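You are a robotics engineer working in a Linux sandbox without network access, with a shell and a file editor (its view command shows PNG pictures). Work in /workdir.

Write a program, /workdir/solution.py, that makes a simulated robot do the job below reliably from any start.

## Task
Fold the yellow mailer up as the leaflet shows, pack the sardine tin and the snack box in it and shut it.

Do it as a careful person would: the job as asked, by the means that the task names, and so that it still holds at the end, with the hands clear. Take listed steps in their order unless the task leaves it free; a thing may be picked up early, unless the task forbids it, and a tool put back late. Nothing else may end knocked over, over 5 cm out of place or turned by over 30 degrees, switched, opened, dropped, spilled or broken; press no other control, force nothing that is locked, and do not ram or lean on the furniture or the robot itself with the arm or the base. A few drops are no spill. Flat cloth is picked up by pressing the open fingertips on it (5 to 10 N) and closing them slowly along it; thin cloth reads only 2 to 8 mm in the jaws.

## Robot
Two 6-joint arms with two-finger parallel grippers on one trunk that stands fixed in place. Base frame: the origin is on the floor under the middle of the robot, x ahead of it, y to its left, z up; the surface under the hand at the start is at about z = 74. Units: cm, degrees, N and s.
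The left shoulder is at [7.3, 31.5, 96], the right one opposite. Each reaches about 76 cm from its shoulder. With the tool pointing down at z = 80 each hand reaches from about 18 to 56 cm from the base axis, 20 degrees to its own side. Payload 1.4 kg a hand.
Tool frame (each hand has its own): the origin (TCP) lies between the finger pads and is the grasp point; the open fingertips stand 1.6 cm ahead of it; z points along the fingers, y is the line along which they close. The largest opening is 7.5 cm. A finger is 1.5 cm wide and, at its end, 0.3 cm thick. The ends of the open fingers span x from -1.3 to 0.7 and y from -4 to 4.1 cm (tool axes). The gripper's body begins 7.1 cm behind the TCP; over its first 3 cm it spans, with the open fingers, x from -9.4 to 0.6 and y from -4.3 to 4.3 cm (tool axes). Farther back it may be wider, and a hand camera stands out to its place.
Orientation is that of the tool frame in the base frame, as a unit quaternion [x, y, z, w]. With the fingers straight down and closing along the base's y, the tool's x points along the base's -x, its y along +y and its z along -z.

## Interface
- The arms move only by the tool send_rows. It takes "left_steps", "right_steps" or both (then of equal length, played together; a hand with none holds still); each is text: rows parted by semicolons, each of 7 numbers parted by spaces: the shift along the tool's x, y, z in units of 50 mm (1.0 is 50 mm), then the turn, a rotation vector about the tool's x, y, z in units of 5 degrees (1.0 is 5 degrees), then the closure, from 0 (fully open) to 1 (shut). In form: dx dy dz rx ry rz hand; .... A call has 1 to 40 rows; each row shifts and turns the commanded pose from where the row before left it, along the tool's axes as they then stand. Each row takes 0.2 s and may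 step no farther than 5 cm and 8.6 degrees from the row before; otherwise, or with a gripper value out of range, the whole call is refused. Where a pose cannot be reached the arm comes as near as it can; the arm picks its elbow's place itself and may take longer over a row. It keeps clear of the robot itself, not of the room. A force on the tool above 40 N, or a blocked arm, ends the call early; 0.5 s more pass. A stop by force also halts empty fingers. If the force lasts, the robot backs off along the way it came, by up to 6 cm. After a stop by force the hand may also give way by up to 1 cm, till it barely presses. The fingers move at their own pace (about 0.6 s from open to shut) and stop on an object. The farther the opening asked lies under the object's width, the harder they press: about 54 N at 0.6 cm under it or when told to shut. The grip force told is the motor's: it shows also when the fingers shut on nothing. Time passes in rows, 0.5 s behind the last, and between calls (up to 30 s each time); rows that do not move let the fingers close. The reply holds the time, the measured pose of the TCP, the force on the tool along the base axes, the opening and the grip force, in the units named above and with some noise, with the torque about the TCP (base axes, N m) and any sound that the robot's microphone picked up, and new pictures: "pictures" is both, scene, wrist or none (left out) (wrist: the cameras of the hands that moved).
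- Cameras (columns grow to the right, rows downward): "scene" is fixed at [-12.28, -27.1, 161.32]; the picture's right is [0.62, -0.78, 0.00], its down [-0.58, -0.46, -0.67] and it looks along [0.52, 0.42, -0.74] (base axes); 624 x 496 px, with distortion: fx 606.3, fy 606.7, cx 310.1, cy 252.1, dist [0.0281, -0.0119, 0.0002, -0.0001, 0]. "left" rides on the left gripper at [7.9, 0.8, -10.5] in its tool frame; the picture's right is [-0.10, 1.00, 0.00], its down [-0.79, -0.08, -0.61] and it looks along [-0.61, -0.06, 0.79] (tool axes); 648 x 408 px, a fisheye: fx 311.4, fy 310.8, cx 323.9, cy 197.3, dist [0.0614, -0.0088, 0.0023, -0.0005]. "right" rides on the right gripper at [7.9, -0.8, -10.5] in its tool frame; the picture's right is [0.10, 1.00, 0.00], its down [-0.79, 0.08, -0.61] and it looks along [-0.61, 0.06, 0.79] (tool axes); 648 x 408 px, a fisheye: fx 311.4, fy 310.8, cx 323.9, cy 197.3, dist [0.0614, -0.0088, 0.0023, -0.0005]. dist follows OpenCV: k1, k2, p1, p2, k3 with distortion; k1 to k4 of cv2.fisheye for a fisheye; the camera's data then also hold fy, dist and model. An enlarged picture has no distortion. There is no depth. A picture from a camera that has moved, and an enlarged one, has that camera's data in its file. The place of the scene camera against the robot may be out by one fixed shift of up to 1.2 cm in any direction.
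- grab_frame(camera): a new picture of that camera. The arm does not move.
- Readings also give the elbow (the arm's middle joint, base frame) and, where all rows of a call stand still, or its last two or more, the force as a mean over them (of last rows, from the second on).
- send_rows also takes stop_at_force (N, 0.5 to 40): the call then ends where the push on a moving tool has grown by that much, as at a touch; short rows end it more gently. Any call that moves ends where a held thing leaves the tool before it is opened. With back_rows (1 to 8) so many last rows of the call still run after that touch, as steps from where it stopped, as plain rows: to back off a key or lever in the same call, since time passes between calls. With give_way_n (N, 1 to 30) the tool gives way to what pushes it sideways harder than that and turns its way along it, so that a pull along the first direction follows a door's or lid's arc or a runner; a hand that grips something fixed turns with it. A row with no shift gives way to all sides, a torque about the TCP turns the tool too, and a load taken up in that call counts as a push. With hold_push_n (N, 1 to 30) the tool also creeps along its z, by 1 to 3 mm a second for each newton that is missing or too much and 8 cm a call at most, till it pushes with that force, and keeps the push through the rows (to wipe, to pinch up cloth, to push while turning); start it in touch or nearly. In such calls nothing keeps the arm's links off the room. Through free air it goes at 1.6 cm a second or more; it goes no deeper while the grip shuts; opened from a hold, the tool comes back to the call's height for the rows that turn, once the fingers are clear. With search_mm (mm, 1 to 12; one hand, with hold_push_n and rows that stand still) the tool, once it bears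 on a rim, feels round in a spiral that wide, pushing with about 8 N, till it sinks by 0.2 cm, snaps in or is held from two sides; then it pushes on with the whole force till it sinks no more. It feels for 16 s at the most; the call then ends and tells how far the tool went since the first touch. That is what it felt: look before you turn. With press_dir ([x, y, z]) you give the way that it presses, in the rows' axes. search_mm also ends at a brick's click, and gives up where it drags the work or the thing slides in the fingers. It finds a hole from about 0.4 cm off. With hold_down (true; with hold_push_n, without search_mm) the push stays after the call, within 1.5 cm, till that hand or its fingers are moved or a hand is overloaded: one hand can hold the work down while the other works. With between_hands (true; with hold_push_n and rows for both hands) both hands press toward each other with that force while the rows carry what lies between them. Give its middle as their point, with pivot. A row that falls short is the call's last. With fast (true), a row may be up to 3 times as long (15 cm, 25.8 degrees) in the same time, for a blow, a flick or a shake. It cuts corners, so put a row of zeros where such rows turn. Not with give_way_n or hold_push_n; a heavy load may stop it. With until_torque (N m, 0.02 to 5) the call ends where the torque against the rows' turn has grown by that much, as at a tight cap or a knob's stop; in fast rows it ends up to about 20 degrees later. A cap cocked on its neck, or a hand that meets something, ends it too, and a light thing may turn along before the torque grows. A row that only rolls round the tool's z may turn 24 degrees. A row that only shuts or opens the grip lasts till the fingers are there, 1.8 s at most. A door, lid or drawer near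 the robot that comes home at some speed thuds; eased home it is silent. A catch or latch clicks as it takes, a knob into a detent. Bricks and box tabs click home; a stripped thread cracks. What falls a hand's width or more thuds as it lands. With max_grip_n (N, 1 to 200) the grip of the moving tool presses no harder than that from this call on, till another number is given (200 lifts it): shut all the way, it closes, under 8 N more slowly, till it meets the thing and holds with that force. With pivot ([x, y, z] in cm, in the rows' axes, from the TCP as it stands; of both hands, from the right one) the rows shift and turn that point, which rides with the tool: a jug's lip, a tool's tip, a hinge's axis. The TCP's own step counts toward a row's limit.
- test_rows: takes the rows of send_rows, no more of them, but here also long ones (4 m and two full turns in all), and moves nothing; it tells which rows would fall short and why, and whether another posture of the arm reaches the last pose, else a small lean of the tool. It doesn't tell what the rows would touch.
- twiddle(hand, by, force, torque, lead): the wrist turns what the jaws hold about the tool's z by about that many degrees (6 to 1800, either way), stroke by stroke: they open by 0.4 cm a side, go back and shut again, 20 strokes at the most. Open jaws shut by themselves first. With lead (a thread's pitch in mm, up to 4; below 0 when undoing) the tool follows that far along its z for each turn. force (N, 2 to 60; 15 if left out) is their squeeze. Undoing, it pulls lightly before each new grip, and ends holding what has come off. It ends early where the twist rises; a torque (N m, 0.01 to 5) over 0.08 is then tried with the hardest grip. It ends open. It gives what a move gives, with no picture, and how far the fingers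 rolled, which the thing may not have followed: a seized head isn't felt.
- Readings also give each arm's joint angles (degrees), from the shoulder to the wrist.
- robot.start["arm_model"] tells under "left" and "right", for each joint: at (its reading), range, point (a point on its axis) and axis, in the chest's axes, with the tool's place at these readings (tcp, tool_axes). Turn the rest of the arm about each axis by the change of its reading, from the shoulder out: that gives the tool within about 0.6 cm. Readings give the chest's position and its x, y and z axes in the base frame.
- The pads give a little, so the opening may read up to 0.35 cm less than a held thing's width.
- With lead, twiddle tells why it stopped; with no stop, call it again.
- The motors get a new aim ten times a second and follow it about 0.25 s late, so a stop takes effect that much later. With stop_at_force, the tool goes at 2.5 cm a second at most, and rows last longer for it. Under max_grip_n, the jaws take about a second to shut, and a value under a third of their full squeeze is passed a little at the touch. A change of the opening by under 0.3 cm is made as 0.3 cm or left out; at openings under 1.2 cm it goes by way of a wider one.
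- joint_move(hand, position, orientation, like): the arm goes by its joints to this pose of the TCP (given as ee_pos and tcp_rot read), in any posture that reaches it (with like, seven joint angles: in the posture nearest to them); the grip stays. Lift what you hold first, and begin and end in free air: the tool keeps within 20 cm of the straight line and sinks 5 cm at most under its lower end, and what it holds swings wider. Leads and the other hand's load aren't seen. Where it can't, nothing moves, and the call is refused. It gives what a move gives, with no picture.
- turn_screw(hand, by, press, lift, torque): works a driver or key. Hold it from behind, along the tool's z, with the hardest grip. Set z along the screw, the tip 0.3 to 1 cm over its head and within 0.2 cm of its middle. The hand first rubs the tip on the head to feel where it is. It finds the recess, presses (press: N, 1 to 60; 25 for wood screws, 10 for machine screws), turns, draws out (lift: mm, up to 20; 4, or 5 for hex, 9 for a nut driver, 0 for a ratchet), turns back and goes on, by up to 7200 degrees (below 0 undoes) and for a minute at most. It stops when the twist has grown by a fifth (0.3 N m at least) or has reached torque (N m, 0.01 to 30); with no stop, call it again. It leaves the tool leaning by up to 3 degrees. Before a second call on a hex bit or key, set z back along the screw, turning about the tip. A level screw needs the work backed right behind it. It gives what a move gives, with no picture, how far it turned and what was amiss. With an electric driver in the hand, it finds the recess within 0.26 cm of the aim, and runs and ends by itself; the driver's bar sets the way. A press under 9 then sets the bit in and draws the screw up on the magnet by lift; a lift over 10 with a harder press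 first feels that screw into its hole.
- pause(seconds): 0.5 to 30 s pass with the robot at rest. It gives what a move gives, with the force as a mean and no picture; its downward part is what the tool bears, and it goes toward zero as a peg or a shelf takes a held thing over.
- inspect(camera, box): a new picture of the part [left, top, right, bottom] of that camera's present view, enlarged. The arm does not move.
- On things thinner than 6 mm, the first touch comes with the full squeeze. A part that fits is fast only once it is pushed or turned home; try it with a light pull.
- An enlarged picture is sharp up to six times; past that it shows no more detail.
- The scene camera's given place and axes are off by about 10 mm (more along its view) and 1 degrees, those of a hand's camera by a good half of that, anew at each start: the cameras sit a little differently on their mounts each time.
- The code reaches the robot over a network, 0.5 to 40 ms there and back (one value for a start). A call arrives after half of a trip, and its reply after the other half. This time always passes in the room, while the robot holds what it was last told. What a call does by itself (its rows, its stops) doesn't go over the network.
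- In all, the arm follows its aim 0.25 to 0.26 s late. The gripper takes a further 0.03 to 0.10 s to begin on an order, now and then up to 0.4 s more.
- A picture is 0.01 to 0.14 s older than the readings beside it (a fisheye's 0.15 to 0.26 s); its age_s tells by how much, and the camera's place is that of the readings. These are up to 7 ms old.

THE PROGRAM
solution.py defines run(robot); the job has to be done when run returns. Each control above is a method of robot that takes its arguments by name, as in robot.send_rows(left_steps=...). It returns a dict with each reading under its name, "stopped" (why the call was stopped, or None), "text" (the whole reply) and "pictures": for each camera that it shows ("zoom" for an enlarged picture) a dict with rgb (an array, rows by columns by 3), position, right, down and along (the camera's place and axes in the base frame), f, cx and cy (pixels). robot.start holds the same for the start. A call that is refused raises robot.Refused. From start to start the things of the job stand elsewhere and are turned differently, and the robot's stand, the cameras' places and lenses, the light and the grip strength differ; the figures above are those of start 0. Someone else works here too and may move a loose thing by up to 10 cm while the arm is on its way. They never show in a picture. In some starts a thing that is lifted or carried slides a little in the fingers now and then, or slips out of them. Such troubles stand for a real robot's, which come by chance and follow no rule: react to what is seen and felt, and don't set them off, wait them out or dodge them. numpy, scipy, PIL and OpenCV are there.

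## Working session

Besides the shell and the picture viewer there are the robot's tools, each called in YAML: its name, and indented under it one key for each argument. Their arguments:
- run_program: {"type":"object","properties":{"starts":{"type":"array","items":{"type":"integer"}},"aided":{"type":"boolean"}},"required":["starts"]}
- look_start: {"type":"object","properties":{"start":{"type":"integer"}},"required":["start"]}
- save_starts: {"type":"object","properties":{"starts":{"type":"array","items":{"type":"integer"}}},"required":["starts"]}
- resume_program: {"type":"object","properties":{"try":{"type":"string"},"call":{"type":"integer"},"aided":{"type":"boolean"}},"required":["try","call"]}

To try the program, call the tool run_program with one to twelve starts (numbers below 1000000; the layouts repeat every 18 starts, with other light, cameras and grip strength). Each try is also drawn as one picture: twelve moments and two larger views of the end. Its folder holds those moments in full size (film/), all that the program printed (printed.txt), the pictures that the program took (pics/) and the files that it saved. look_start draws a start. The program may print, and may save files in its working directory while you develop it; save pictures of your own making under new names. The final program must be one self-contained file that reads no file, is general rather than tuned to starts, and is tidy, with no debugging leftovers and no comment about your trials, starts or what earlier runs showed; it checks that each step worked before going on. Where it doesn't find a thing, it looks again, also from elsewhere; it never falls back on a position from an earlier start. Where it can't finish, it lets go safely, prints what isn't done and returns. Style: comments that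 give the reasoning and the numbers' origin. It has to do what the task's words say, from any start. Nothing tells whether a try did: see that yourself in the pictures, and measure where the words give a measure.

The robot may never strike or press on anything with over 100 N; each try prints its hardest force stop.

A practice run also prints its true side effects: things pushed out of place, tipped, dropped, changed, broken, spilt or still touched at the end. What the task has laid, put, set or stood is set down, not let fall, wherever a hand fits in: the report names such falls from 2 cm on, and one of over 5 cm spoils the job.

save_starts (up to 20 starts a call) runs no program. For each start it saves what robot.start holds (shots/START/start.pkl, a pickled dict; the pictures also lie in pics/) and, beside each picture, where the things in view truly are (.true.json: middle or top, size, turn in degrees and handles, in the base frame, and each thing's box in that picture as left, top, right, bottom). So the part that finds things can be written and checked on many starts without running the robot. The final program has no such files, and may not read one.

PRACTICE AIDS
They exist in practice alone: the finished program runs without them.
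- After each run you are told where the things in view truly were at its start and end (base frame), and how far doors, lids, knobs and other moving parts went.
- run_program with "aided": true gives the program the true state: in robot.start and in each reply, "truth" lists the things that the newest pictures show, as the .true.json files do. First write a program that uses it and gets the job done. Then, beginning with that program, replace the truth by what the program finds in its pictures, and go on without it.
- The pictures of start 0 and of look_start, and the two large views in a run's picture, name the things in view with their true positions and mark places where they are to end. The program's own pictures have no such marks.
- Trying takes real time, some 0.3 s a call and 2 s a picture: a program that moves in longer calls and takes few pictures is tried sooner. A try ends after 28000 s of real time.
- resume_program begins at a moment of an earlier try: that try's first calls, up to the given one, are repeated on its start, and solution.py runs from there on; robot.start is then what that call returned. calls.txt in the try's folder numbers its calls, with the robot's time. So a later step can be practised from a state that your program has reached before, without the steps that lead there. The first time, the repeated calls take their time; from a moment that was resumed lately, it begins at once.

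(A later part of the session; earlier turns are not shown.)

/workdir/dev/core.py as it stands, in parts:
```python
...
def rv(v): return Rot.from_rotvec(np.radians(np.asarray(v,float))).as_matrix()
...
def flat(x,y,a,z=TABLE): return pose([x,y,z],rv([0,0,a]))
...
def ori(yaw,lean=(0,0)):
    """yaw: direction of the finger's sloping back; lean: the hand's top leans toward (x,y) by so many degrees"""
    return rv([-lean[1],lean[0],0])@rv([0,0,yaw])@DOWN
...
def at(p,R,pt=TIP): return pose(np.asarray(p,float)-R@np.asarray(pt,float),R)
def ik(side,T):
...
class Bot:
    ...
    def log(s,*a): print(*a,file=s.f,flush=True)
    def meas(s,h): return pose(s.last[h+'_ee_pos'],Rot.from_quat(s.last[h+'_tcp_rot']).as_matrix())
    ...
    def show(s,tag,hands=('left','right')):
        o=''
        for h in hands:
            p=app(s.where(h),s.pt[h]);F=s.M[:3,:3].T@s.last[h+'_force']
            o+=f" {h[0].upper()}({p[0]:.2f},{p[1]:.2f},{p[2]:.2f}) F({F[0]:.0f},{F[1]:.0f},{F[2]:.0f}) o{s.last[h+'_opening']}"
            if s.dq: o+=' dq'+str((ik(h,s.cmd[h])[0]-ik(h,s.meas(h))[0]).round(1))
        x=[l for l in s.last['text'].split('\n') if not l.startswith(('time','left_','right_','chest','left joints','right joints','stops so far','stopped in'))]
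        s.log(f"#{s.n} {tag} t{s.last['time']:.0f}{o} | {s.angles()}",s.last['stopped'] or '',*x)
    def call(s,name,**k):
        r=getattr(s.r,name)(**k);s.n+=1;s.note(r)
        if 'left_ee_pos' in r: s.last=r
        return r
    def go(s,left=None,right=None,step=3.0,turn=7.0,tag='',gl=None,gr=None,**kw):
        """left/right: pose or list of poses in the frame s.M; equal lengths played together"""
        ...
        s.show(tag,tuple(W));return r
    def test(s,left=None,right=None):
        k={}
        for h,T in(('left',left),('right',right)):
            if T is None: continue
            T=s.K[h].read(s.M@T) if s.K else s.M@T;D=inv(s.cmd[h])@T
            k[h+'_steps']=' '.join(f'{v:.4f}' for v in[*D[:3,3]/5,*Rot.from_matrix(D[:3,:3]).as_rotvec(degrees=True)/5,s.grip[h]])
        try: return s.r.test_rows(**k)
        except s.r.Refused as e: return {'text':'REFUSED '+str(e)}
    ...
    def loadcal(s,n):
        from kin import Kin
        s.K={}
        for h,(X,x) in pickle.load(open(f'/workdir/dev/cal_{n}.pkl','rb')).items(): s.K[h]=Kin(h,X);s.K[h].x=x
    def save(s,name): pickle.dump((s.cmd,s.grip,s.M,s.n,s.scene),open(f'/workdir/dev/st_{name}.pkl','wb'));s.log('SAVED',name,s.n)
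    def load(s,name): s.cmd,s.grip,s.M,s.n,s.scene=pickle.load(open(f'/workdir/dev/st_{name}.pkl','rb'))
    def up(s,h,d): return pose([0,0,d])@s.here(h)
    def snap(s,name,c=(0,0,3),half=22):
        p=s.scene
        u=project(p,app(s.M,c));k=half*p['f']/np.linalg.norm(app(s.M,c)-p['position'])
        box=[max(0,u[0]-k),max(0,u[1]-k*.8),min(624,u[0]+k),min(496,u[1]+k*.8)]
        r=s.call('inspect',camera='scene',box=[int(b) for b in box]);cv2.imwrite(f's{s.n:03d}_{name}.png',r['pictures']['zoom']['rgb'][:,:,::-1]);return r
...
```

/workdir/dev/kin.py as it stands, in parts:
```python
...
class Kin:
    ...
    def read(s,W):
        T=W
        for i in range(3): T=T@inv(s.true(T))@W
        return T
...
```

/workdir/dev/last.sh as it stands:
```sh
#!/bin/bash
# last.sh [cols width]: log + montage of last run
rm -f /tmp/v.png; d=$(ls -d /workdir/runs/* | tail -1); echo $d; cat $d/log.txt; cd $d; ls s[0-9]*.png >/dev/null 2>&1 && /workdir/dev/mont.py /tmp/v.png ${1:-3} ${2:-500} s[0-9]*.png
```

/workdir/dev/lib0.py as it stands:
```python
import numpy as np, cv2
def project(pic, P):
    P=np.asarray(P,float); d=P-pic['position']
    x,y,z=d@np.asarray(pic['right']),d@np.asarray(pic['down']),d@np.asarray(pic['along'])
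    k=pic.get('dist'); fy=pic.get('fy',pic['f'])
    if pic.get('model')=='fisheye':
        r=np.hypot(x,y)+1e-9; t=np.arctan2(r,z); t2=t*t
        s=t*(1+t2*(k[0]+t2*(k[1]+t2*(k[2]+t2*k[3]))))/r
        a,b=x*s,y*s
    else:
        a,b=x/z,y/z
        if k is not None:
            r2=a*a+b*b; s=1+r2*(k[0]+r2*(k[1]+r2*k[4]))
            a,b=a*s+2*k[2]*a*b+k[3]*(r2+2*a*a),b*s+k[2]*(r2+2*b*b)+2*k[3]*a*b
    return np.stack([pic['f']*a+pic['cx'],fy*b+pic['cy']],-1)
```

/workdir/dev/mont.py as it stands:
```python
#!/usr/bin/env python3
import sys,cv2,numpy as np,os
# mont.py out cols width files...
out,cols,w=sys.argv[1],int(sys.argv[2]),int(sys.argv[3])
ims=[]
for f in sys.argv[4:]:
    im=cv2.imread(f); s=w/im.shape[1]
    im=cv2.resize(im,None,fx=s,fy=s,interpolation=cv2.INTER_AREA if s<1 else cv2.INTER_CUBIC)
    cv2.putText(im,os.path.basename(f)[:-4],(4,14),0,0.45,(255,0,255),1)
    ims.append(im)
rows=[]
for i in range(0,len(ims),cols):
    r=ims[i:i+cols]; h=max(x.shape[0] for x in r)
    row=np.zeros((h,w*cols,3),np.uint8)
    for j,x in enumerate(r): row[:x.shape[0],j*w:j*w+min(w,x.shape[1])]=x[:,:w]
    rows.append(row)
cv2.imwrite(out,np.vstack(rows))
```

```bash
cd /workdir; dev/last.sh 2 600
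```

```text
/workdir/runs/024_start15
#1  t4 R(-6.34,-4.98,1.57) F(0,-0,2) o7.5 |  M=[41.2, 0.2, 74.1],9,t0 
#2 press t5 R(-6.27,-5.04,-0.09) F(-6,-3,31) o7.5 |  M=[41.3, 0.2, 74.2],9,t0 
#3 close t11 R(-6.27,-5.08,0.00) F(-7,-2,32) o6.7 |  M=[41.0, 0.1, 74.2],9,t0 
#4 tilt t13 R(-6.25,-5.02,0.02) F(0,2,16) o5.39 | FW=7 M=[41.0, 0.1, 74.2],9,t0 
#5 open t14 R(-6.91,-4.96,0.45) F(2,1,18) o7.22 | FW=7 M=[41.0, 0.1, 74.2],9,t0 
#6 back t16 R(-7.05,-4.94,-0.03) F(-10,2,33) o7.19 | FW=7 M=[41.0, 0.1, 74.2],9,t0 
#7 close t21 R(-6.55,-4.94,-0.01) F(-9,-1,32) o5.98 | FW=7 M=[41.0, 0.1, 74.2],9,t0 
#8 tilt t24 R(-6.32,-4.87,0.18) F(-1,1,18) o5.86 | FW=38 M=[41.0, 0.1, 74.2],9,t0 
#9 open t25 R(-6.91,-4.87,0.42) F(2,1,17) o7.19 | FW=12 M=[41.0, 0.1, 74.2],9,t0 
#10 back t27 R(-7.05,-5.02,0.01) F(-11,1,31) o7.16 | FW=11 M=[41.0, 0.1, 74.2],9,t0 
#11 close t29 R(-6.54,-5.02,-0.01) F(-8,-0,31) o5.92 | FW=11 M=[40.9, 0.1, 74.2],9,t0 
#12 tilt t31 R(-6.29,-4.96,0.15) F(-5,-1,18) o5.8 | FW=43 M=[40.9, 0.1, 74.1],9,t0 
#13 open t32 R(-6.97,-4.93,0.42) F(2,1,17) o7.22 | FW=14 M=[40.9, 0.1, 74.2],9,t0 
#14 back t34 R(-7.14,-5.04,-0.04) F(-10,-0,34) o7.19 | FW=13 M=[40.9, 0.1, 74.2],9,t0 
#15 close t36 R(-6.58,-5.05,0.01) F(-8,0,31) o5.89 | FW=12 M=[40.9, 0.1, 74.2],8,t0 
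#16 tilt t38 R(-6.33,-4.96,0.15) F(-2,0,17) o5.77 | FW=44 M=[40.9, 0.1, 74.2],8,t0 
#17 open t38 R(-6.97,-5.00,0.43) F(4,2,16) o7.19 | FW=16 M=[40.9, 0.1, 74.2],8,t0 
#18 back t40 R(-7.14,-5.10,0.01) F(-9,1,34) o7.16 | FW=13 M=[40.9, 0.1, 74.2],9,t0 
SAVED a 18
```

View /tmp/v.png

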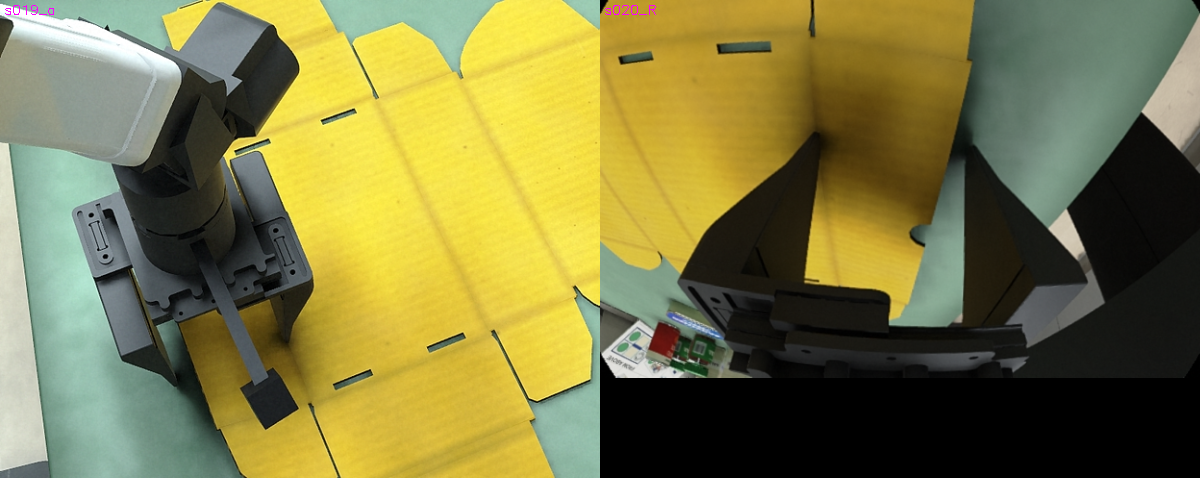

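```bash
cd /workdir; cat > dev/exp.py <<'E'
from core import *
def run(robot):
    b=Bot(robot);b.load('a');b.loadcal(15);b.M=flat(40.9,.1,8.7)
    RL=ori(-20,(10,20));po=[0.1,3.75,1.6];b.pt['right']=po
    R=lambda a:ori(90,(a,-10));y=-6
    b.go(right=at([-13.5,y,1.5],R(-3),po),gr=0)
    b.go(right=at([-13.5,y,1],R(-35),po))
    b.go(left=at([1,5,12],RL),gl=1,step=4.5)
    b.go(left=at([1,5,2],RL))
    b.go(left=at([1,5,-4.5],RL),step=1.5,tag='hold')
    b.go(right=at([-13.5,y,.1],R(-35),po),step=1)
    P=lambda t,r=4.5:np.array([-6.15-r*np.cos(np.radians(t))-.15*np.sin(np.radians(t)),y,.15+r*np.sin(np.radians(t))-.15*np.cos(np.radians(t))])
    A=lambda t:R(min(-5,-35+max(0,t-30)*.5))
    b.go(right=at([-10.8,y,.1],R(-35),po),step=1,tag='under')
    b.snap('edge',(-10,y,1),12)
    last=10
    for t in(30,60,90,110,130,150):
        b.go(right=[at(P(u,4.2),A(u),po) for u in range(last+10,t+1,10)],step=1,tag=f'to {t}')
        if t in(90,130): b.snap(f't{t}',(-5,0,3),20)
        last=max(10,t-70)
        b.go(right=[at(P(u,4.2),A(u),po) for u in range(t-10,last-1,-10)],step=2,tag='off')
    b.snap('end',(-5,0,3),20);b.save('b')
E
```

```text
(no output)
```

resume_program:
  try: "024_start15"
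  call: 18
  aided: true

```text
start 15: the program ran to its end; ended at 72 s after 23 calls; force stops 0; side effects: mailer is still touched; picture: runs/025_start15/film.png
truly, at the start (base frame, cm): yellow mailer middle [41.2, 0.2, 74.1], turned -81.0 degrees; sardine tin middle [54.1, 31.5, 75.0], turned -29.0 degrees; yellow mailer inside top [41.6, 0.2, 74.3], turned -81.0 degrees; snack box middle [59.5, -28.3, 75.0], turned 142.0 degrees; saltine stack middle [50.2, 48.2, 78.3], turned -83.0 degrees; tomato paste can middle [50.2, 57.0, 78.3], turned -83.0 degrees; saltine stack middle [59.0, 57.0, 78.3], turned -97.0 degrees; salsa jar middle [59.0, 48.2, 78.0], turned -97.0 degrees; drying sachet pack middle [54.2, -51.0, 79.2], turned -83.0 degrees; storage caddy middle [56.2, 74.5, 77.0], turned -90.0 degrees; yellow mailer left inner wall middle [38.1, 20.4, 74.1], turned to 0.0 degrees (shut 90.0, open 0.0); tomato paste can middle [67.8, 48.2, 78.3], turned -97.0 degrees; salsa jar middle [67.8, 57.0, 78.0], turned -83.0 degrees; yellow mailer right inner wall middle [44.4, -20.0, 74.1], turned to 0.0 degrees (shut 90.0, open 0.0); yellow mailer left wall top middle [38.6, 17.0, 74.1], turned to 0.0 degrees (shut 90.0, open 0.0); yellow mailer right front ear middle [34.1, -13.8, 74.1], turned to -0.0 degrees (shut 90.0, open 0.0)
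truly, at the end (base frame, cm): yellow mailer middle [42.3, -1.2, 74.1], turned -74.0 degrees; sardine tin middle [54.1, 31.5, 75.0], turned -29.0 degrees; yellow mailer inside top [42.7, -1.1, 74.3], turned -74.0 degrees; snack box middle [59.5, -28.3, 75.0], turned 142.0 degrees; yellow mailer left outer wall middle [38.6, 11.8, 74.2], turned to 0.0 degrees (shut 90.0, open 0.0); yellow mailer front wall middle [33.4, -3.7, 74.9], turned to 13.5 degrees (shut 90.0, open 0.0); yellow mailer back wall middle [51.2, 1.4, 74.1], turned to 0.0 degrees (shut 90.0, open 0.0); yellow mailer left back ear middle [47.6, 13.6, 74.2], turned to 0.0 degrees (shut 90.0, open 0.0); yellow mailer right front ear middle [37.0, -15.9, 74.9], turned to 0.0 degrees (shut 90.0, open 0.0); yellow mailer left wall top middle [37.6, 15.1, 74.2], turned to -0.0 degrees (shut 90.0, open 0.0); yellow mailer right outer wall middle [46.0, -14.2, 74.2], turned to 0.0 degrees (shut 90.0, open 0.0); yellow mailer left front ear middle [30.0, 8.6, 74.9], turned to 0.0 degrees (shut 90.0, open 0.0); yellow mailer left inner wall middle [36.7, 18.4, 74.2], turned to -0.0 degrees (shut 90.0, open 0.0); yellow mailer right wall top middle [47.0, -17.5, 74.2], turned to -0.0 degrees (shut 90.0, open 0.0); yellow mailer left lid wing middle [56.9, 15.0, 74.2], turned to 0.0 degrees (shut 90.0, open 0.0); yellow mailer right back ear middle [54.6, -10.9, 74.2], turned to 0.0 degrees (shut 90.0, open 0.0)
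truly, parts that move: yellow mailer left inner wall turns from 90 (shut) to 0 (open) degrees: 0 at the start, 0 to 0 on the way, -0 at the end; yellow mailer right inner wall turns from 90 (shut) to 0 (open) degrees: 0 at the start, 0 to 0 on the way, -0 at the end; yellow mailer left wall top turns from 90 (shut) to 0 (open) degrees: 0 at the start, 0 to 0 on the way, -0 at the end; yellow mailer right front ear turns from 90 (shut) to 0 (open) degrees: -0 at the start, -0 to -0 on the way, 0 at the end; yellow mailer front wall turns from 90 (shut) to 0 (open) degrees: 0 at the start, 0 to 44.3 on the way, 13.5 at the end; yellow mailer right outer wall turns from 90 (shut) to 0 (open) degrees: 0 at the start, 0 to 0.1 on the way, 0 at the end; yellow mailer right wall top turns from 90 (shut) to 0 (open) degrees: 0 at the start, 0 to 0 on the way, -0 at the end; yellow mailer left front ear turns from 90 (shut) to 0 (open) degrees: -0 at the start, -0 to -0 on the way, 0 at the end
```

```bash
cd /workdir; dev/last.sh 2 600
```

```text
/workdir/runs/025_start15
#19  t41 R(-13.88,-6.27,1.18) F(-0,-1,-2) o7.47 | FW=14 M=[41.0, -0.6, 74.2],10,t0 
#20  t43 R(-13.51,-6.09,0.80) F(1,1,-1) o7.47 | FW=14 M=[41.0, -0.6, 74.2],10,t0 
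#21  t46 L(0.98,5.02,12.33) F(-7,4,-1) o0.0 | FW=14 M=[41.0, -0.6, 74.2],10,t0 
#22  t47 L(1.18,4.80,2.31) F(1,-1,0) o0.0 | FW=14 M=[41.0, -0.6, 74.2],10,t0 
#23 hold t48 L(1.19,4.68,0.16) F(-2,7,17) o0.0 | FW=14 M=[41.0, -0.6, 74.1],10,t0 
#24  t49 R(-13.44,-5.97,0.29) F(-2,-2,6) o7.47 | FW=14 M=[41.0, -0.6, 74.1],10,t0 
#25 under t50 R(-13.16,-6.26,0.20) F(-15,-0,20) o7.5 | FW=14 M=[41.0, -0.6, 74.1],10,t0 
#27 to 30 t51 R(-11.17,-6.61,1.22) F(-2,2,-4) o7.5 | FW=19 M=[41.1, -0.7, 74.1],10,t0 
#28 off t52 R(-11.02,-6.39,0.45) F(-2,-0,3) o7.47 | FW=17 M=[41.1, -0.7, 74.1],10,t0 
#29 to 60 t54 R(-10.23,-7.03,2.84) F(-7,-4,-0) o7.5 | FW=33 M=[41.6, -0.9, 74.1],13,t0 
#30 off t55 R(-10.50,-6.18,0.75) F(0,-0,2) o7.47 | FW=19 M=[41.6, -0.9, 74.1],13,t0 
#31 to 90 t58 R(-6.11,-5.85,4.66) F(-3,-1,2) o7.47 | FW=18 M=[42.3, -1.2, 74.1],16,t0 
#33 off t59 R(-9.67,-5.95,1.80) F(1,-0,3) o7.47 | FW=13 M=[42.3, -1.2, 74.1],16,t0 
#34 to 110 t62 R(-4.84,-6.00,4.10) F(-2,-1,-0) o7.47 | FW=14 M=[42.3, -1.2, 74.1],16,t0 
#35 off t64 R(-9.50,-6.09,2.60) F(3,2,-3) o7.47 | FW=14 M=[42.3, -1.2, 74.1],16,t0 
#36 to 130 t66 R(-3.57,-6.04,3.55) F(-3,-1,1) o7.47 | FW=14 M=[42.3, -1.2, 74.1],16,t0 
#38 off t68 R(-8.42,-6.08,3.58) F(5,2,-2) o7.47 | FW=14 M=[42.3, -1.2, 74.1],16,t0 
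#39 to 150 t70 R(-2.63,-6.03,2.34) F(-2,-0,0) o7.47 | FW=14 M=[42.3, -1.2, 74.1],16,t0 
#40 off t72 R(-6.97,-6.04,4.07) F(4,2,-1) o7.47 | FW=14 M=[42.3, -1.2, 74.1],16,t0 
SAVED b 41
```

View /tmp/v.png

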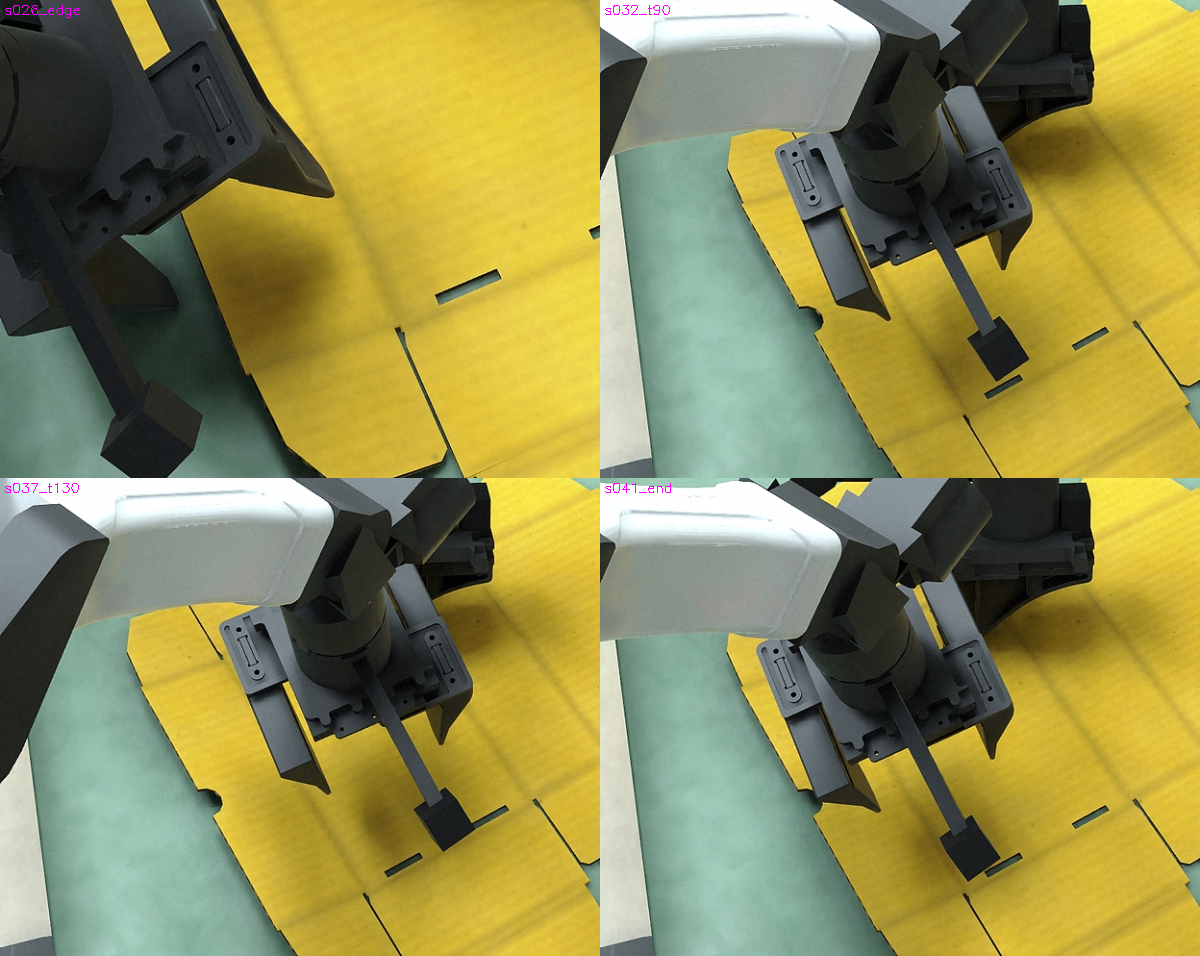

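```bash
cd /workdir; cat > dev/exp.py <<'E'
from core import *
def run(robot):
    b=Bot(robot);b.load('a');b.loadcal(15);M0=flat(40.9,.1,8.7);b.M=flat(41.0,-.6,10.2);b.n=23
    RL=ori(-20,(10,20));po=[0.1,3.75,.5];b.pt['right']=po;b.grip={'left':1,'right':0}
    R=lambda a:ori(90,(a,-10));y=-3
    b.cmd['left']=b.K['left'].read(M0@at([1,5,-4.5],RL));b.cmd['right']=b.K['right'].read(M0@at([-13.5,-6,1],R(-35),[.1,3.75,1.6]))
    P=lambda t,r:np.array([-6.15-r*np.cos(np.radians(t))-.15*np.sin(np.radians(t)),y,.15+r*np.sin(np.radians(t))-.15*np.cos(np.radians(t))])
    A=lambda t:R(min(-5,-35+max(0,t-30)*.4))
    b.go(right=at([-14,y,1.5],R(-35),po),step=1)
    b.go(right=at([-11.7,y,1.5],R(-35),po),step=1,tag='under')
    for t in(25,35,45,55,65,75,90,105):
        b.go(right=at(P(t,5.6),A(t),po),step=1,tag=f'to {t}')
    b.snap('end',(-5,0,3),20);b.save('b')
E
```

```text
(no output)
```

resume_program:
  try: "025_start15"
  call: 23
  aided: true

```text
start 15: the program ran to its end; ended at 58 s after 11 calls; force stops 0; side effects: mailer is still touched; mailer front is still touched; picture: runs/026_start15/film.png
truly, at the start (base frame, cm): yellow mailer middle [41.2, 0.2, 74.1], turned -81.0 degrees; sardine tin middle [54.1, 31.5, 75.0], turned -29.0 degrees; yellow mailer inside top [41.6, 0.2, 74.3], turned -81.0 degrees; snack box middle [59.5, -28.3, 75.0], turned 142.0 degrees; saltine stack middle [50.2, 48.2, 78.3], turned -83.0 degrees; tomato paste can middle [50.2, 57.0, 78.3], turned -83.0 degrees; saltine stack middle [59.0, 57.0, 78.3], turned -97.0 degrees; salsa jar middle [59.0, 48.2, 78.0], turned -97.0 degrees; drying sachet pack middle [54.2, -51.0, 79.2], turned -83.0 degrees; storage caddy middle [56.2, 74.5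, 77.0], turned -90.0 degrees; yellow mailer left inner wall middle [38.1, 20.4, 74.1], turned to 0.0 degrees (shut 90.0, open 0.0); tomato paste can middle [67.8, 48.2, 78.3], turned -97.0 degrees; salsa jar middle [67.8, 57.0, 78.0], turned -83.0 degrees; yellow mailer right inner wall middle [44.4, -20.0, 74.1], turned to 0.0 degrees (shut 90.0, open 0.0); yellow mailer left wall top middle [38.6, 17.0, 74.1], turned to 0.0 degrees (shut 90.0, open 0.0); yellow mailer right front ear middle [34.1, -13.8, 74.1], turned to -0.0 degrees (shut 90.0, open 0.0)
truly, at the end (base frame, cm): yellow mailer middle [42.6, -1.2, 74.1], turned -72.0 degrees; sardine tin middle [54.1, 31.5, 75.0], turned -29.0 degrees; yellow mailer inside top [43.0, -1.1, 74.3], turned -72.0 degrees; snack box middle [59.5, -28.3, 75.0], turned 142.0 degrees; yellow mailer front wall middle [34.5, -3.8, 76.2], turned to 41.0 degrees (shut 90.0, open 0.0); yellow mailer left outer wall middle [38.6, 11.6, 74.2], turned to 0.0 degrees (shut 90.0, open 0.0); yellow mailer back wall middle [51.5, 1.6, 74.2], turned to 0.0 degrees (shut 90.0, open 0.0); yellow mailer left back ear middle [47.5, 13.7, 74.2], turned to 0.0 degrees (shut 90.0, open 0.0); yellow mailer right front ear middle [38.4, -15.9, 76.1], turned to 0.0 degrees (shut 90.0, open 0.0); yellow mailer left wall top middle [37.5, 15.0, 74.2], turned to -0.0 degrees (shut 90.0, open 0.0); yellow mailer left front ear middle [30.7, 8.4, 76.1], turned to 0.0 degrees (shut 90.0, open 0.0); yellow mailer right outer wall middle [46.7, -14.1, 74.2], turned to 0.0 degrees (shut 90.0, open 0.0); yellow mailer left inner wall middle [36.5, 18.2, 74.2], turned to -0.0 degrees (shut 90.0, open 0.0); yellow mailer right wall top middle [47.7,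 -17.4, 74.2], turned to 0.0 degrees (shut 90.0, open 0.0); yellow mailer left lid wing middle [56.8, 15.3, 74.2], turned to 0.0 degrees (shut 90.0, open 0.0); yellow mailer lid middle [60.2, 4.3, 74.2], turned to -0.0 degrees (shut 90.0, open 0.0)
truly, parts that move: yellow mailer left inner wall turns from 90 (shut) to 0 (open) degrees: 0 at the start, 0 to 0 on the way, -0 at the end; yellow mailer right inner wall turns from 90 (shut) to 0 (open) degrees: 0 at the start, 0 to 0 on the way, -0 at the end; yellow mailer left wall top turns from 90 (shut) to 0 (open) degrees: 0 at the start, 0 to 0 on the way, -0 at the end; yellow mailer right front ear turns from 90 (shut) to 0 (open) degrees: -0 at the start, -0 to -0 on the way, 0 at the end; yellow mailer front wall turns from 90 (shut) to 0 (open) degrees: 13.4 at the start, 13.4 to 41 on the way, 41 at the end; yellow mailer right outer wall turns from 90 (shut) to 0 (open) degrees: 0.1 at the start, 0 to 0.1 on the way, 0 at the end; yellow mailer right wall top turns from 90 (shut) to 0 (open) degrees: -0 at the start, -0 to -0 on the way, 0 at the end; yellow mailer left front ear turns from 90 (shut) to 0 (open) degrees: 0 at the start, 0 to 0 on the way, 0 at the end
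```

```bash
cd /workdir; dev/last.sh 2 600
```

```text
/workdir/runs/026_start15
#24  t50 R(-14.04,-3.13,1.49) F(-1,-2,3) o7.47 | FW=14 M=[41.0, -0.6, 74.1],10,t0 
#25 under t51 R(-12.08,-3.13,1.33) F(-3,-2,2) o7.47 | FW=14 M=[41.0, -0.6, 74.1],10,t0 
#26 to 25 t52 R(-11.90,-3.20,1.88) F(-0,1,-3) o7.47 | FW=19 M=[41.0, -0.6, 74.1],10,t0 
#27 to 35 t52 R(-11.64,-3.25,2.54) F(-2,1,-6) o7.5 | FW=25 M=[41.0, -0.6, 74.1],10,t0 
#28 to 45 t53 R(-11.39,-3.55,3.15) F(-3,-3,-1) o7.5 | FW=30 M=[41.2, -0.8, 74.1],11,t0 
#29 to 55 t54 R(-11.11,-3.76,3.84) F(-0,-0,-3) o7.5 | FW=33 M=[41.4, -0.9, 74.1],12,t0 
#30 to 65 t55 R(-10.71,-4.00,4.28) F(-5,-2,-1) o7.5 | FW=35 M=[41.6, -1.0, 74.1],13,t0 
#31 to 75 t56 R(-10.30,-4.20,4.55) F(-6,-3,-1) o7.5 | FW=36 M=[41.9, -1.1, 74.1],14,t0 
#32 to 90 t57 R(-9.54,-4.52,4.95) F(-7,-3,-1) o7.5 | FW=39 M=[42.3, -1.2, 74.1],16,t0 
#33 to 105 t58 R(-8.86,-4.68,5.22) F(-5,-1,1) o7.5 | FW=41 M=[42.6, -1.2, 74.1],18,t0 
SAVED b 34
```

View /tmp/v.png

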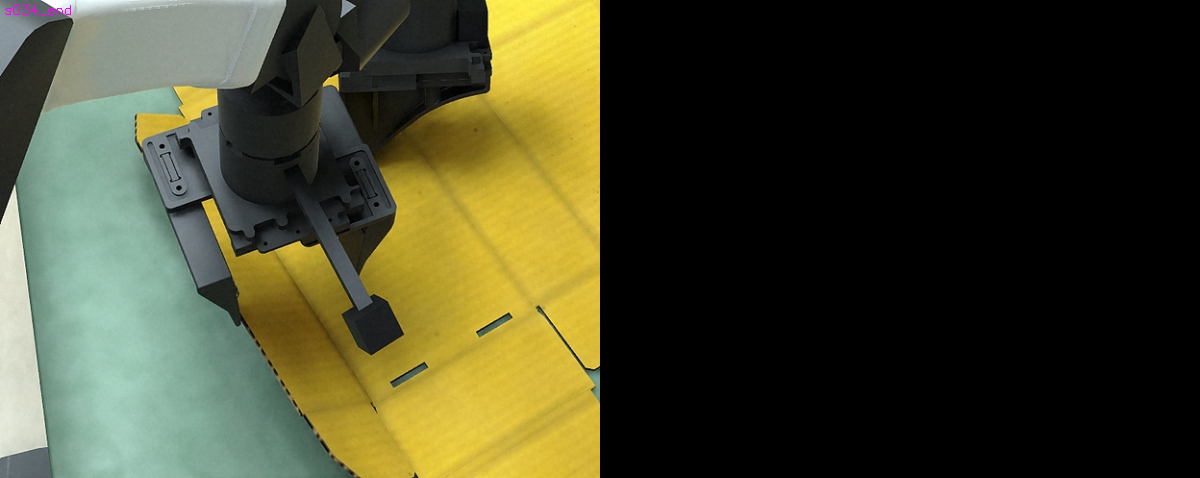

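```bash
cd /workdir; python3 - <<'E'
s=open('dev/core.py').read()
old=s[s.index("    def go("):s.index("    def test(")]
new='''    def go(s,left=None,right=None,step=3.0,turn=7.0,tag='',gl=None,gr=None,still=0,**kw):
        """left/right: pose, (pose, opening) or a list of these in the frame s.M; equal lengths played together"""
        W={h:(w if isinstance(w,list) else [w]) for h,w in(('left',left),('right',right)) if w is not None}
        W={h:[(s.rd(h,x[0]),1-x[1]/7.5) if isinstance(x,tuple) else (s.rd(h,x),None) for x in w] for h,w in W.items()}
        for h,g in(('left',gl),('right',gr)):
            if g is not None: s.grip[h]=g;W.setdefault(h,[(s.cmd[h],None)])
        N=max(len(w) for w in W.values());rows={h:[] for h in W};cur={h:s.cmd[h] for h in W}
        for i in range(N):
            tg={h:w[min(i,len(w)-1)] for h,w in W.items()}
            d={h:(tg[h][0][:3,3]-cur[h][:3,3],Rot.from_matrix(cur[h][:3,:3].T@tg[h][0][:3,:3]).as_rotvec(degrees=True)) for h in W}
            n=max(1,*[int(np.ceil(max(np.linalg.norm(a)/step,np.linalg.norm(b)/turn)-1e-6)) for a,b in d.values()])
            for h in W:
                q,m=ik(h,tg[h][0])
                if m<1: s.log('  LIMIT',h,tag,q.round(),round(m))
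                R=cur[h][:3,:3];g0=s.grip[h];g1=g0 if tg[h][1] is None else float(np.clip(tg[h][1],0,1))
                for k in range(n):
                    rows[h].append(' '.join(f'{v:.5f}' for v in[*(R.T@d[h][0]/n/5),*(d[h][1]/n/5),g0+(g1-g0)*(k+1)/n]));R=R@rv(d[h][1]/n)
                cur[h]=tg[h][0];s.grip[h]=g1
        for h in W: rows[h]+=[f'0 0 0 0 0 0 {s.grip[h]:.5f}']*still
        n=len(next(iter(rows.values())))
        for i in range(0,n,40):
            k=dict(kw)
            if i+40<n: k.pop('pictures',None)
            r=s.call('send_rows',**{h+'_steps':';'.join(v[i:i+40]) for h,v in rows.items()},**k)
            bad=r['stopped'] or 'hand out of reach' in r['text']
            if bad: break
        for h in W: s.cmd[h]=s.meas(h) if bad else cur[h]
        s.show(tag,tuple(W));return r
    def rd(s,h,T): return s.K[h].read(s.M@T) if s.K else s.M@T
'''
s=s.replace(old,new)
open('dev/core.py','w').write(s)
E
cat > dev/exp.py <<'E'
from core import *
def run(robot):
    b=Bot(robot);b.load('a');b.loadcal(15);M0=flat(40.9,.1,8.7);b.M=flat(41.0,-.6,10.2);b.n=27
    RL=ori(-20,(10,20));po=[0.1,3.75,.5];b.grip={'left':1,'right':0}
    R=lambda a:ori(90,(a,-10));y=-3
    P=lambda t,r,n=.15:np.array([-6.15-r*np.cos(np.radians(t))-n*np.sin(np.radians(t)),y,.15+r*np.sin(np.radians(t))-n*np.cos(np.radians(t))])
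    b.cmd['left']=b.K['left'].read(M0@at([1,5,-4.5],RL));b.cmd['right']=b.rd('right',at(P(35,5.6),R(-33),po))
    G=lambda t:at(P(t,3.5,0),rv([0,t-90,0])@ori(90,(0,-10)))
    b.go(right=(G(55),0.),step=.5,tag='grip')
    b.go(gr=1,tag='grip')
    for t in(70,90,105,120):
        b.go(right=G(t),step=1,turn=4,tag=f'to {t}');b.log(b.last['right_moment'])
    b.snap('end',(-5,0,3),20);b.save('b')
    b.go(right=[G(105),G(90),G(80)],turn=4,tag='back')
    b.go(gr=0,tag='open')
    b.snap('end',(-5,0,3),20)
E
```

```text
(no output)
```

resume_program:
  try: "026_start15"
  call: 27
  aided: true

```text
start 15: the program ran to its end; ended at 64 s after 10 calls; force stops 0; side effects: mailer is still touched; picture: runs/027_start15/film.png
truly, at the start (base frame, cm): yellow mailer middle [41.2, 0.2, 74.1], turned -81.0 degrees; sardine tin middle [54.1, 31.5, 75.0], turned -29.0 degrees; yellow mailer inside top [41.6, 0.2, 74.3], turned -81.0 degrees; snack box middle [59.5, -28.3, 75.0], turned 142.0 degrees; saltine stack middle [50.2, 48.2, 78.3], turned -83.0 degrees; tomato paste can middle [50.2, 57.0, 78.3], turned -83.0 degrees; saltine stack middle [59.0, 57.0, 78.3], turned -97.0 degrees; salsa jar middle [59.0, 48.2, 78.0], turned -97.0 degrees; drying sachet pack middle [54.2, -51.0, 79.2], turned -83.0 degrees; storage caddy middle [56.2, 74.5, 77.0], turned -90.0 degrees; yellow mailer left inner wall middle [38.1, 20.4, 74.1], turned to 0.0 degrees (shut 90.0, open 0.0); tomato paste can middle [67.8, 48.2, 78.3], turned -97.0 degrees; salsa jar middle [67.8, 57.0, 78.0], turned -83.0 degrees; yellow mailer right inner wall middle [44.4, -20.0, 74.1], turned to 0.0 degrees (shut 90.0, open 0.0); yellow mailer left wall top middle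 [38.6, 17.0, 74.1], turned to 0.0 degrees (shut 90.0, open 0.0); yellow mailer right front ear middle [34.1, -13.8, 74.1], turned to -0.0 degrees (shut 90.0, open 0.0)
truly, at the end (base frame, cm): yellow mailer middle [41.7, -1.0, 74.1], turned -78.0 degrees; sardine tin middle [54.1, 31.5, 75.0], turned -29.0 degrees; yellow mailer inside top [42.1, -0.9, 74.3], turned -78.0 degrees; snack box middle [59.5, -28.3, 75.0], turned 142.0 degrees; yellow mailer front wall middle [34.1, -2.6, 76.8], turned to 57.6 degrees (shut 90.0, open 0.0); yellow mailer left outer wall middle [38.8, 12.2, 74.2], turned to 0.0 degrees (shut 90.0, open 0.0); yellow mailer back wall middle [50.8, 1.0, 74.1], turned to 0.0 degrees (shut 90.0, open 0.0); yellow mailer left back ear middle [47.9, 13.5, 74.2], turned to 0.0 degrees (shut 90.0, open 0.0); yellow mailer right front ear middle [36.9, -15.1, 76.7], turned to 0.0 degrees (shut 90.0, open 0.0); yellow mailer left wall top middle [38.1, 15.6, 74.2], turned to -0.0 degrees (shut 90.0, open 0.0); yellow mailer left front ear middle [31.4, 9.8, 76.7], turned to 0.0 degrees (shut 90.0, open 0.0); yellow mailer right outer wall middle [44.6, -14.1, 74.2], turned to 0.0 degrees (shut 90.0, open 0.0); yellow mailer left inner wall middle [37.3, 19.0, 74.2], turned to -0.0 degrees (shut 90.0, open 0.0); yellow mailer right wall top middle [45.4, -17.6, 74.2], turned to -0.0 degrees (shut 90.0, open 0.0); yellow mailer left lid wing middle [57.3, 14.3, 74.2], turned to 0.0 degrees (shut 90.0, open 0.0); yellow mailer lid middle [59.7, 3.0, 74.1], turned to -0.0 degrees (shut 90.0, open 0.0)
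truly, parts that move: yellow mailer left inner wall turns from 90 (shut) to 0 (open) degrees: 0 at the start, 0 to 0 on the way, -0 at the end; yellow mailer right inner wall turns from 90 (shut) to 0 (open) degrees: 0 at the start, 0 to 0 on the way, 0 at the end; yellow mailer left wall top turns from 90 (shut) to 0 (open) degrees: 0 at the start, 0 to 0 on the way, -0 at the end; yellow mailer right front ear turns from 90 (shut) to 0 (open) degrees: -0 at the start, -0 to -0 on the way, 0 at the end; yellow mailer front wall turns from 90 (shut) to 0 (open) degrees: 13.5 at the start, 13.5 to 115.1 on the way, 57.6 at the end; yellow mailer left outer wall turns from 90 (shut) to 0 (open) degrees: 0 at the start, 0 to 0 on the way, 0 at the end; yellow mailer back wall turns from 90 (shut) to 0 (open) degrees: 0 at the start, 0 to 0 on the way, 0 at the end; yellow mailer left back ear turns from 90 (shut) to 0 (open) degrees: 0 at the start, 0 to 0 on the way, 0 at the end
```

```bash
cd /workdir; dev/last.sh 2 600
```

```text
/workdir/runs/027_start15
#28 grip t54 R(-8.06,-3.78,3.71) F(-7,0,11) o0.25 | FW=53 M=[41.7, -0.9, 74.1],13,t0 
#29 grip t55 R(-8.08,-3.78,3.73) F(-4,-2,7) o0.25 | FW=53 M=[41.7, -0.9, 74.1],13,t0 
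#30 to 70 t56 R(-7.16,-3.78,4.29) F(-4,-0,6) o0.25 | FW=67 M=[41.7, -0.9, 74.1],13,t0 
[-0.38, -0.34, -0.03]
#31 to 90 t58 R(-5.63,-3.68,4.68) F(-6,-4,6) o0.25 | FW=87 M=[41.7, -1.0, 74.1],13,t0 
[-0.22, -0.3, 0.19]
#32 to 105 t59 R(-4.48,-3.66,4.62) F(2,2,5) o0.25 | FW=101 M=[41.7, -1.0, 74.1],13,t0 
[-0.52, -0.25, 0.25]
#33 to 120 t60 R(-3.40,-3.58,4.25) F(-6,-3,3) o0.25 | FW=115 M=[41.7, -1.0, 74.1],13,t0 
[-0.37, -0.32, 0.32]
SAVED b 34
#35 back t63 R(-6.38,-3.48,4.65) F(3,2,6) o0.25 | FW=79 M=[41.7, -1.0, 74.1],12,t0 
#36 open t64 R(-6.80,-3.34,3.69) F(-4,-3,1) o7.5 | FW=58 M=[41.7, -1.0, 74.1],12,t0 
```

View /tmp/v.png

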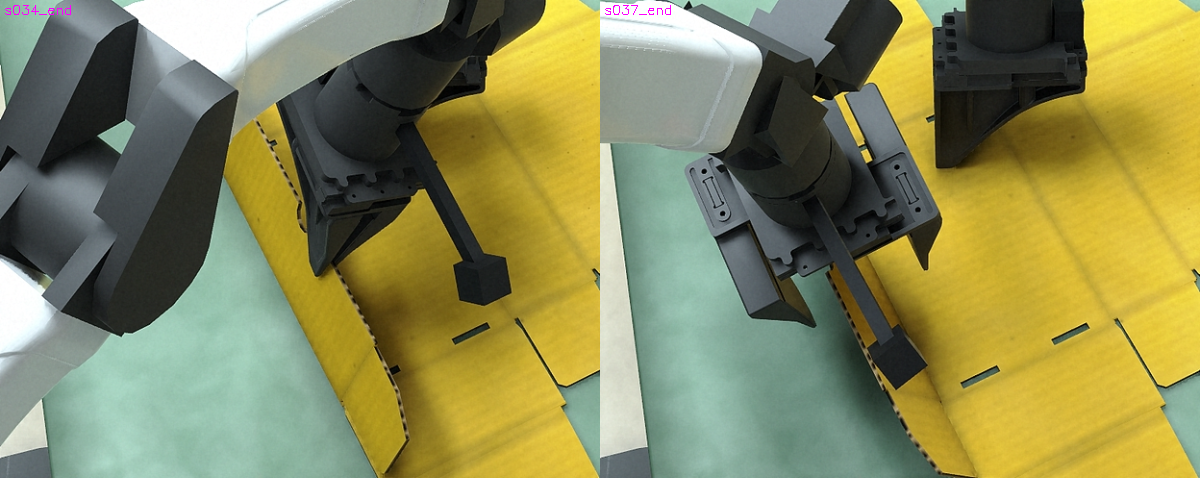

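```bash
cd /workdir
cat > dev/exp.py <<'E'
from core import *
def run(robot):
    b=Bot(robot);b.load('b');b.loadcal(15);b.M=flat(41.7,-1.,12.6);b.n=33
    y=-3
    P=lambda t,r,n=.15:np.array([-6.15-r*np.cos(np.radians(t))-n*np.sin(np.radians(t)),y,.15+r*np.sin(np.radians(t))-n*np.cos(np.radians(t))])
    O=lambda t,r,a,o:(at(P(t,r),ori(90,(a,-10)),[.1,o/2,1.6]),o)
    b.pt['right']=[.1,3.75,1.6]
    b.go(right=[O(125,3.8,25,1.5),O(130,4.2,10,4),O(135,4.4,-5,7.5)],turn=3,step=1,tag='open')
    b.go(left=b.up('left',15),step=2)
    b.go(left=at([0,25,15],ori(-20,(0,10))))
    for t,w in((150,0),(150,20),(165,0),(180,0),(200,0),(200,20)):
        b.go(right=[O(u,4.6,-8,7.5) for u in (t-30,t-15,t)],step=1,tag=f'to {t}')
        if w: b.call('pause',seconds=w);b.show('pause',[])
        if t==180: b.snap('end',(-5,0,3),20)
        b.go(right=[O(u,4.6,-8,7.5) for u in (140,120,100,80,60)],step=2,tag='off')
        b.go(right=[O(u,4.6,-8,7.5) for u in (80,100,120)],step=2,tag='on') if t<200 or not w else 0
    b.call('pause',seconds=20);b.show('pause',[])
    b.snap('end',(-5,0,3),20);b.save('c')
E
```

```text
(no output)
```

resume_program:
  try: "027_start15"
  call: 33
  aided: true

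```text
start 15: the program ran to its end; ended at 157 s after 25 calls; force stops 0; side effects: none; picture: runs/028_start15/film.png
truly, at the start (base frame, cm): yellow mailer middle [41.2, 0.2, 74.1], turned -81.0 degrees; sardine tin middle [54.1, 31.5, 75.0], turned -29.0 degrees; yellow mailer inside top [41.6, 0.2, 74.3], turned -81.0 degrees; snack box middle [59.5, -28.3, 75.0], turned 142.0 degrees; saltine stack middle [50.2, 48.2, 78.3], turned -83.0 degrees; tomato paste can middle [50.2, 57.0, 78.3], turned -83.0 degrees; saltine stack middle [59.0, 57.0, 78.3], turned -97.0 degrees; salsa jar middle [59.0, 48.2, 78.0], turned -97.0 degrees; drying sachet pack middle [54.2, -51.0, 79.2], turned -83.0 degrees; storage caddy middle [56.2, 74.5, 77.0], turned -90.0 degrees; yellow mailer left inner wall middle [38.1, 20.4, 74.1], turned to 0.0 degrees (shut 90.0, open 0.0); tomato paste can middle [67.8, 48.2, 78.3], turned -97.0 degrees; salsa jar middle [67.8, 57.0, 78.0], turned -83.0 degrees; yellow mailer right inner wall middle [44.4, -20.0, 74.1], turned to 0.0 degrees (shut 90.0, open 0.0); yellow mailer left wall top middle [38.6, 17.0, 74.1], turned to 0.0 degrees (shut 90.0, open 0.0); yellow mailer right front ear middle [34.1, -13.8, 74.1], turned to -0.0 degrees (shut 90.0, open 0.0)
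truly, at the end (base frame, cm): yellow mailer middle [49.5, 1.5, 74.2], turned -73.0 degrees; sardine tin middle [54.1, 31.5, 75.0], turned -29.0 degrees; yellow mailer inside top [49.9, 1.6, 74.3], turned -73.0 degrees; snack box middle [59.5, -28.3, 75.0], turned 142.0 degrees; yellow mailer front wall middle [41.6, -1.0, 76.4], turned to 45.5 degrees (shut 90.0, open 0.0); yellow mailer right front ear middle [45.5, -13.1, 76.3], turned to 0.0 degrees (shut 90.0, open 0.0); yellow mailer left front ear middle [37.8, 11.2, 76.3], turned to 0.0 degrees (shut 90.0, open 0.0); yellow mailer left inner wall middle [43.4, 21.0, 74.2], turned to -0.0 degrees (shut 90.0, open 0.0); yellow mailer right outer wall middle [53.6, -11.4, 74.2], turned to 0.0 degrees (shut 90.0, open 0.0); yellow mailer left wall top middle [44.4, 17.7, 74.2], turned to 0.0 degrees (shut 90.0, open 0.0); yellow mailer right wall top middle [54.6, -14.7, 74.2], turned to 0.0 degrees (shut 90.0, open 0.0); yellow mailer left outer wall middle [45.5, 14.4, 74.2], turned to 0.0 degrees (shut 90.0, open 0.0); yellow mailer right inner wall middle [55.7, -18.0, 74.2], turned to 0.0 degrees (shut 90.0, open 0.0); yellow mailer back wall middle [58.4, 4.3, 74.2], turned to -0.0 degrees (shut 90.0, open 0.0); yellow mailer right back ear middle [62.1, -7.9, 74.2], turned to 0.0 degrees (shut 90.0, open 0.0); yellow mailer left back ear middle [54.5, 16.4, 74.2], turned to 0.0 degrees (shut 90.0, open 0.0)
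truly, parts that move: yellow mailer left inner wall turns from 90 (shut) to 0 (open) degrees: 0 at the start, 0 to 0 on the way, -0 at the end; yellow mailer right inner wall turns from 90 (shut) to 0 (open) degrees: 0 at the start, 0 to 0 on the way, 0 at the end; yellow mailer left wall top turns from 90 (shut) to 0 (open) degrees: 0 at the start, 0 to 0 on the way, 0 at the end; yellow mailer right front ear turns from 90 (shut) to 0 (open) degrees: -0 at the start, -0 to -0 on the way, 0 at the end; yellow mailer front wall turns from 90 (shut) to 0 (open) degrees: 13.5 at the start, 13.5 to 115.1 on the way, 45.5 at the end; yellow mailer left outer wall turns from 90 (shut) to 0 (open) degrees: 0 at the start, 0 to 0 on the way, 0 at the end; yellow mailer back wall turns from 90 (shut) to 0 (open) degrees: 0 at the start, 0 to 0.1 on the way, -0 at the end; yellow mailer left back ear turns from 90 (shut) to 0 (open) degrees: 0 at the start, 0 to 0 on the way, 0 at the end
```

```bash
cd /workdir; dev/last.sh 2 600
```

```text
/workdir/runs/028_start15
#34 open t64 R(-5.76,-3.20,3.43) F(4,2,0) o7.5 | FW=94 M=[41.8, -1.0, 74.1],13,t0 
#35  t66 L(1.02,6.41,9.98) F(-2,1,-2) o0.0 | FW=66 M=[45.8, 0.3, 74.2],17,t0 
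#36  t68 L(0.18,25.13,14.93) F(2,-2,-0) o0.0 | FW=66 M=[45.8, 0.3, 74.2],17,t0 
#37 to 150 t70 R(-3.06,-2.96,2.69) F(-7,-3,2) o7.5 | FW=69 M=[46.3, 0.5, 74.1],17,t0 
#38 off t72 R(-8.60,-3.11,3.81) F(3,2,-1) o7.5 | FW=58 M=[46.3, 0.4, 74.2],17,t0 
#39 on t73 R(-4.33,-3.09,4.32) F(-5,-2,1) o7.5 | FW=59 M=[46.4, 0.4, 74.2],17,t0 
#40 to 150 t74 R(-3.04,-2.91,3.18) F(-4,-1,4) o7.5 | FW=52 M=[48.0, 1.1, 74.2],17,t0 
#41 pause t95 | FW=52 M=[48.0, 1.1, 74.2],17,t0 
#42 off t96 R(-8.70,-3.15,3.82) F(4,2,-2) o7.5 | FW=50 M=[48.1, 1.0, 74.2],17,t0 
#43 on t97 R(-4.12,-3.00,4.19) F(-5,-3,1) o7.5 | FW=50 M=[48.1, 1.0, 74.2],17,t0 
#44 to 165 t99 R(-2.61,-2.86,1.99) F(-2,1,3) o7.5 | FW=38 M=[49.5, 1.5, 74.2],17,t0 
#45 off t101 R(-8.72,-3.17,3.94) F(3,2,-0) o7.5 | FW=45 M=[49.5, 1.5, 74.2],17,t0 
#46 on t102 R(-4.07,-3.13,4.40) F(-4,-1,1) o7.5 | FW=45 M=[49.5, 1.5, 74.2],17,t0 
#47 to 180 t104 R(-1.68,-3.11,0.54) F(-5,-2,1) o7.5 | FW=45 M=[49.5, 1.5, 74.2],17,t0 
#49 off t105 R(-8.71,-3.10,3.94) F(4,1,-1) o7.5 | FW=45 M=[49.5, 1.5, 74.2],17,t0 
#50 on t106 R(-4.04,-3.12,4.44) F(-2,-1,0) o7.5 | FW=45 M=[49.5, 1.5, 74.2],17,t0 
#51 to 200 t109 R(-1.56,-3.01,0.12) F(2,1,8) o7.5 | FW=45 M=[49.5, 1.5, 74.2],17,t0 
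#52 off t110 R(-8.75,-3.21,3.93) F(3,1,-0) o7.5 | FW=45 M=[49.5, 1.5, 74.2],17,t0 
#53 on t112 R(-3.95,-3.08,4.38) F(-5,-2,-0) o7.5 | FW=45 M=[49.5, 1.5, 74.2],17,t0 
#54 to 200 t114 R(-1.57,-3.01,0.12) F(-2,0,7) o7.5 | FW=46 M=[49.5, 1.5, 74.2],17,t0 
#55 pause t134 | FW=46 M=[49.5, 1.5, 74.2],17,t0 
#56 off t136 R(-8.57,-3.18,3.71) F(4,0,-2) o7.5 | FW=46 M=[49.5, 1.5, 74.2],17,t0 
#57 pause t157 | FW=46 M=[49.5, 1.5, 74.2],17,t0 
SAVED c 58
```

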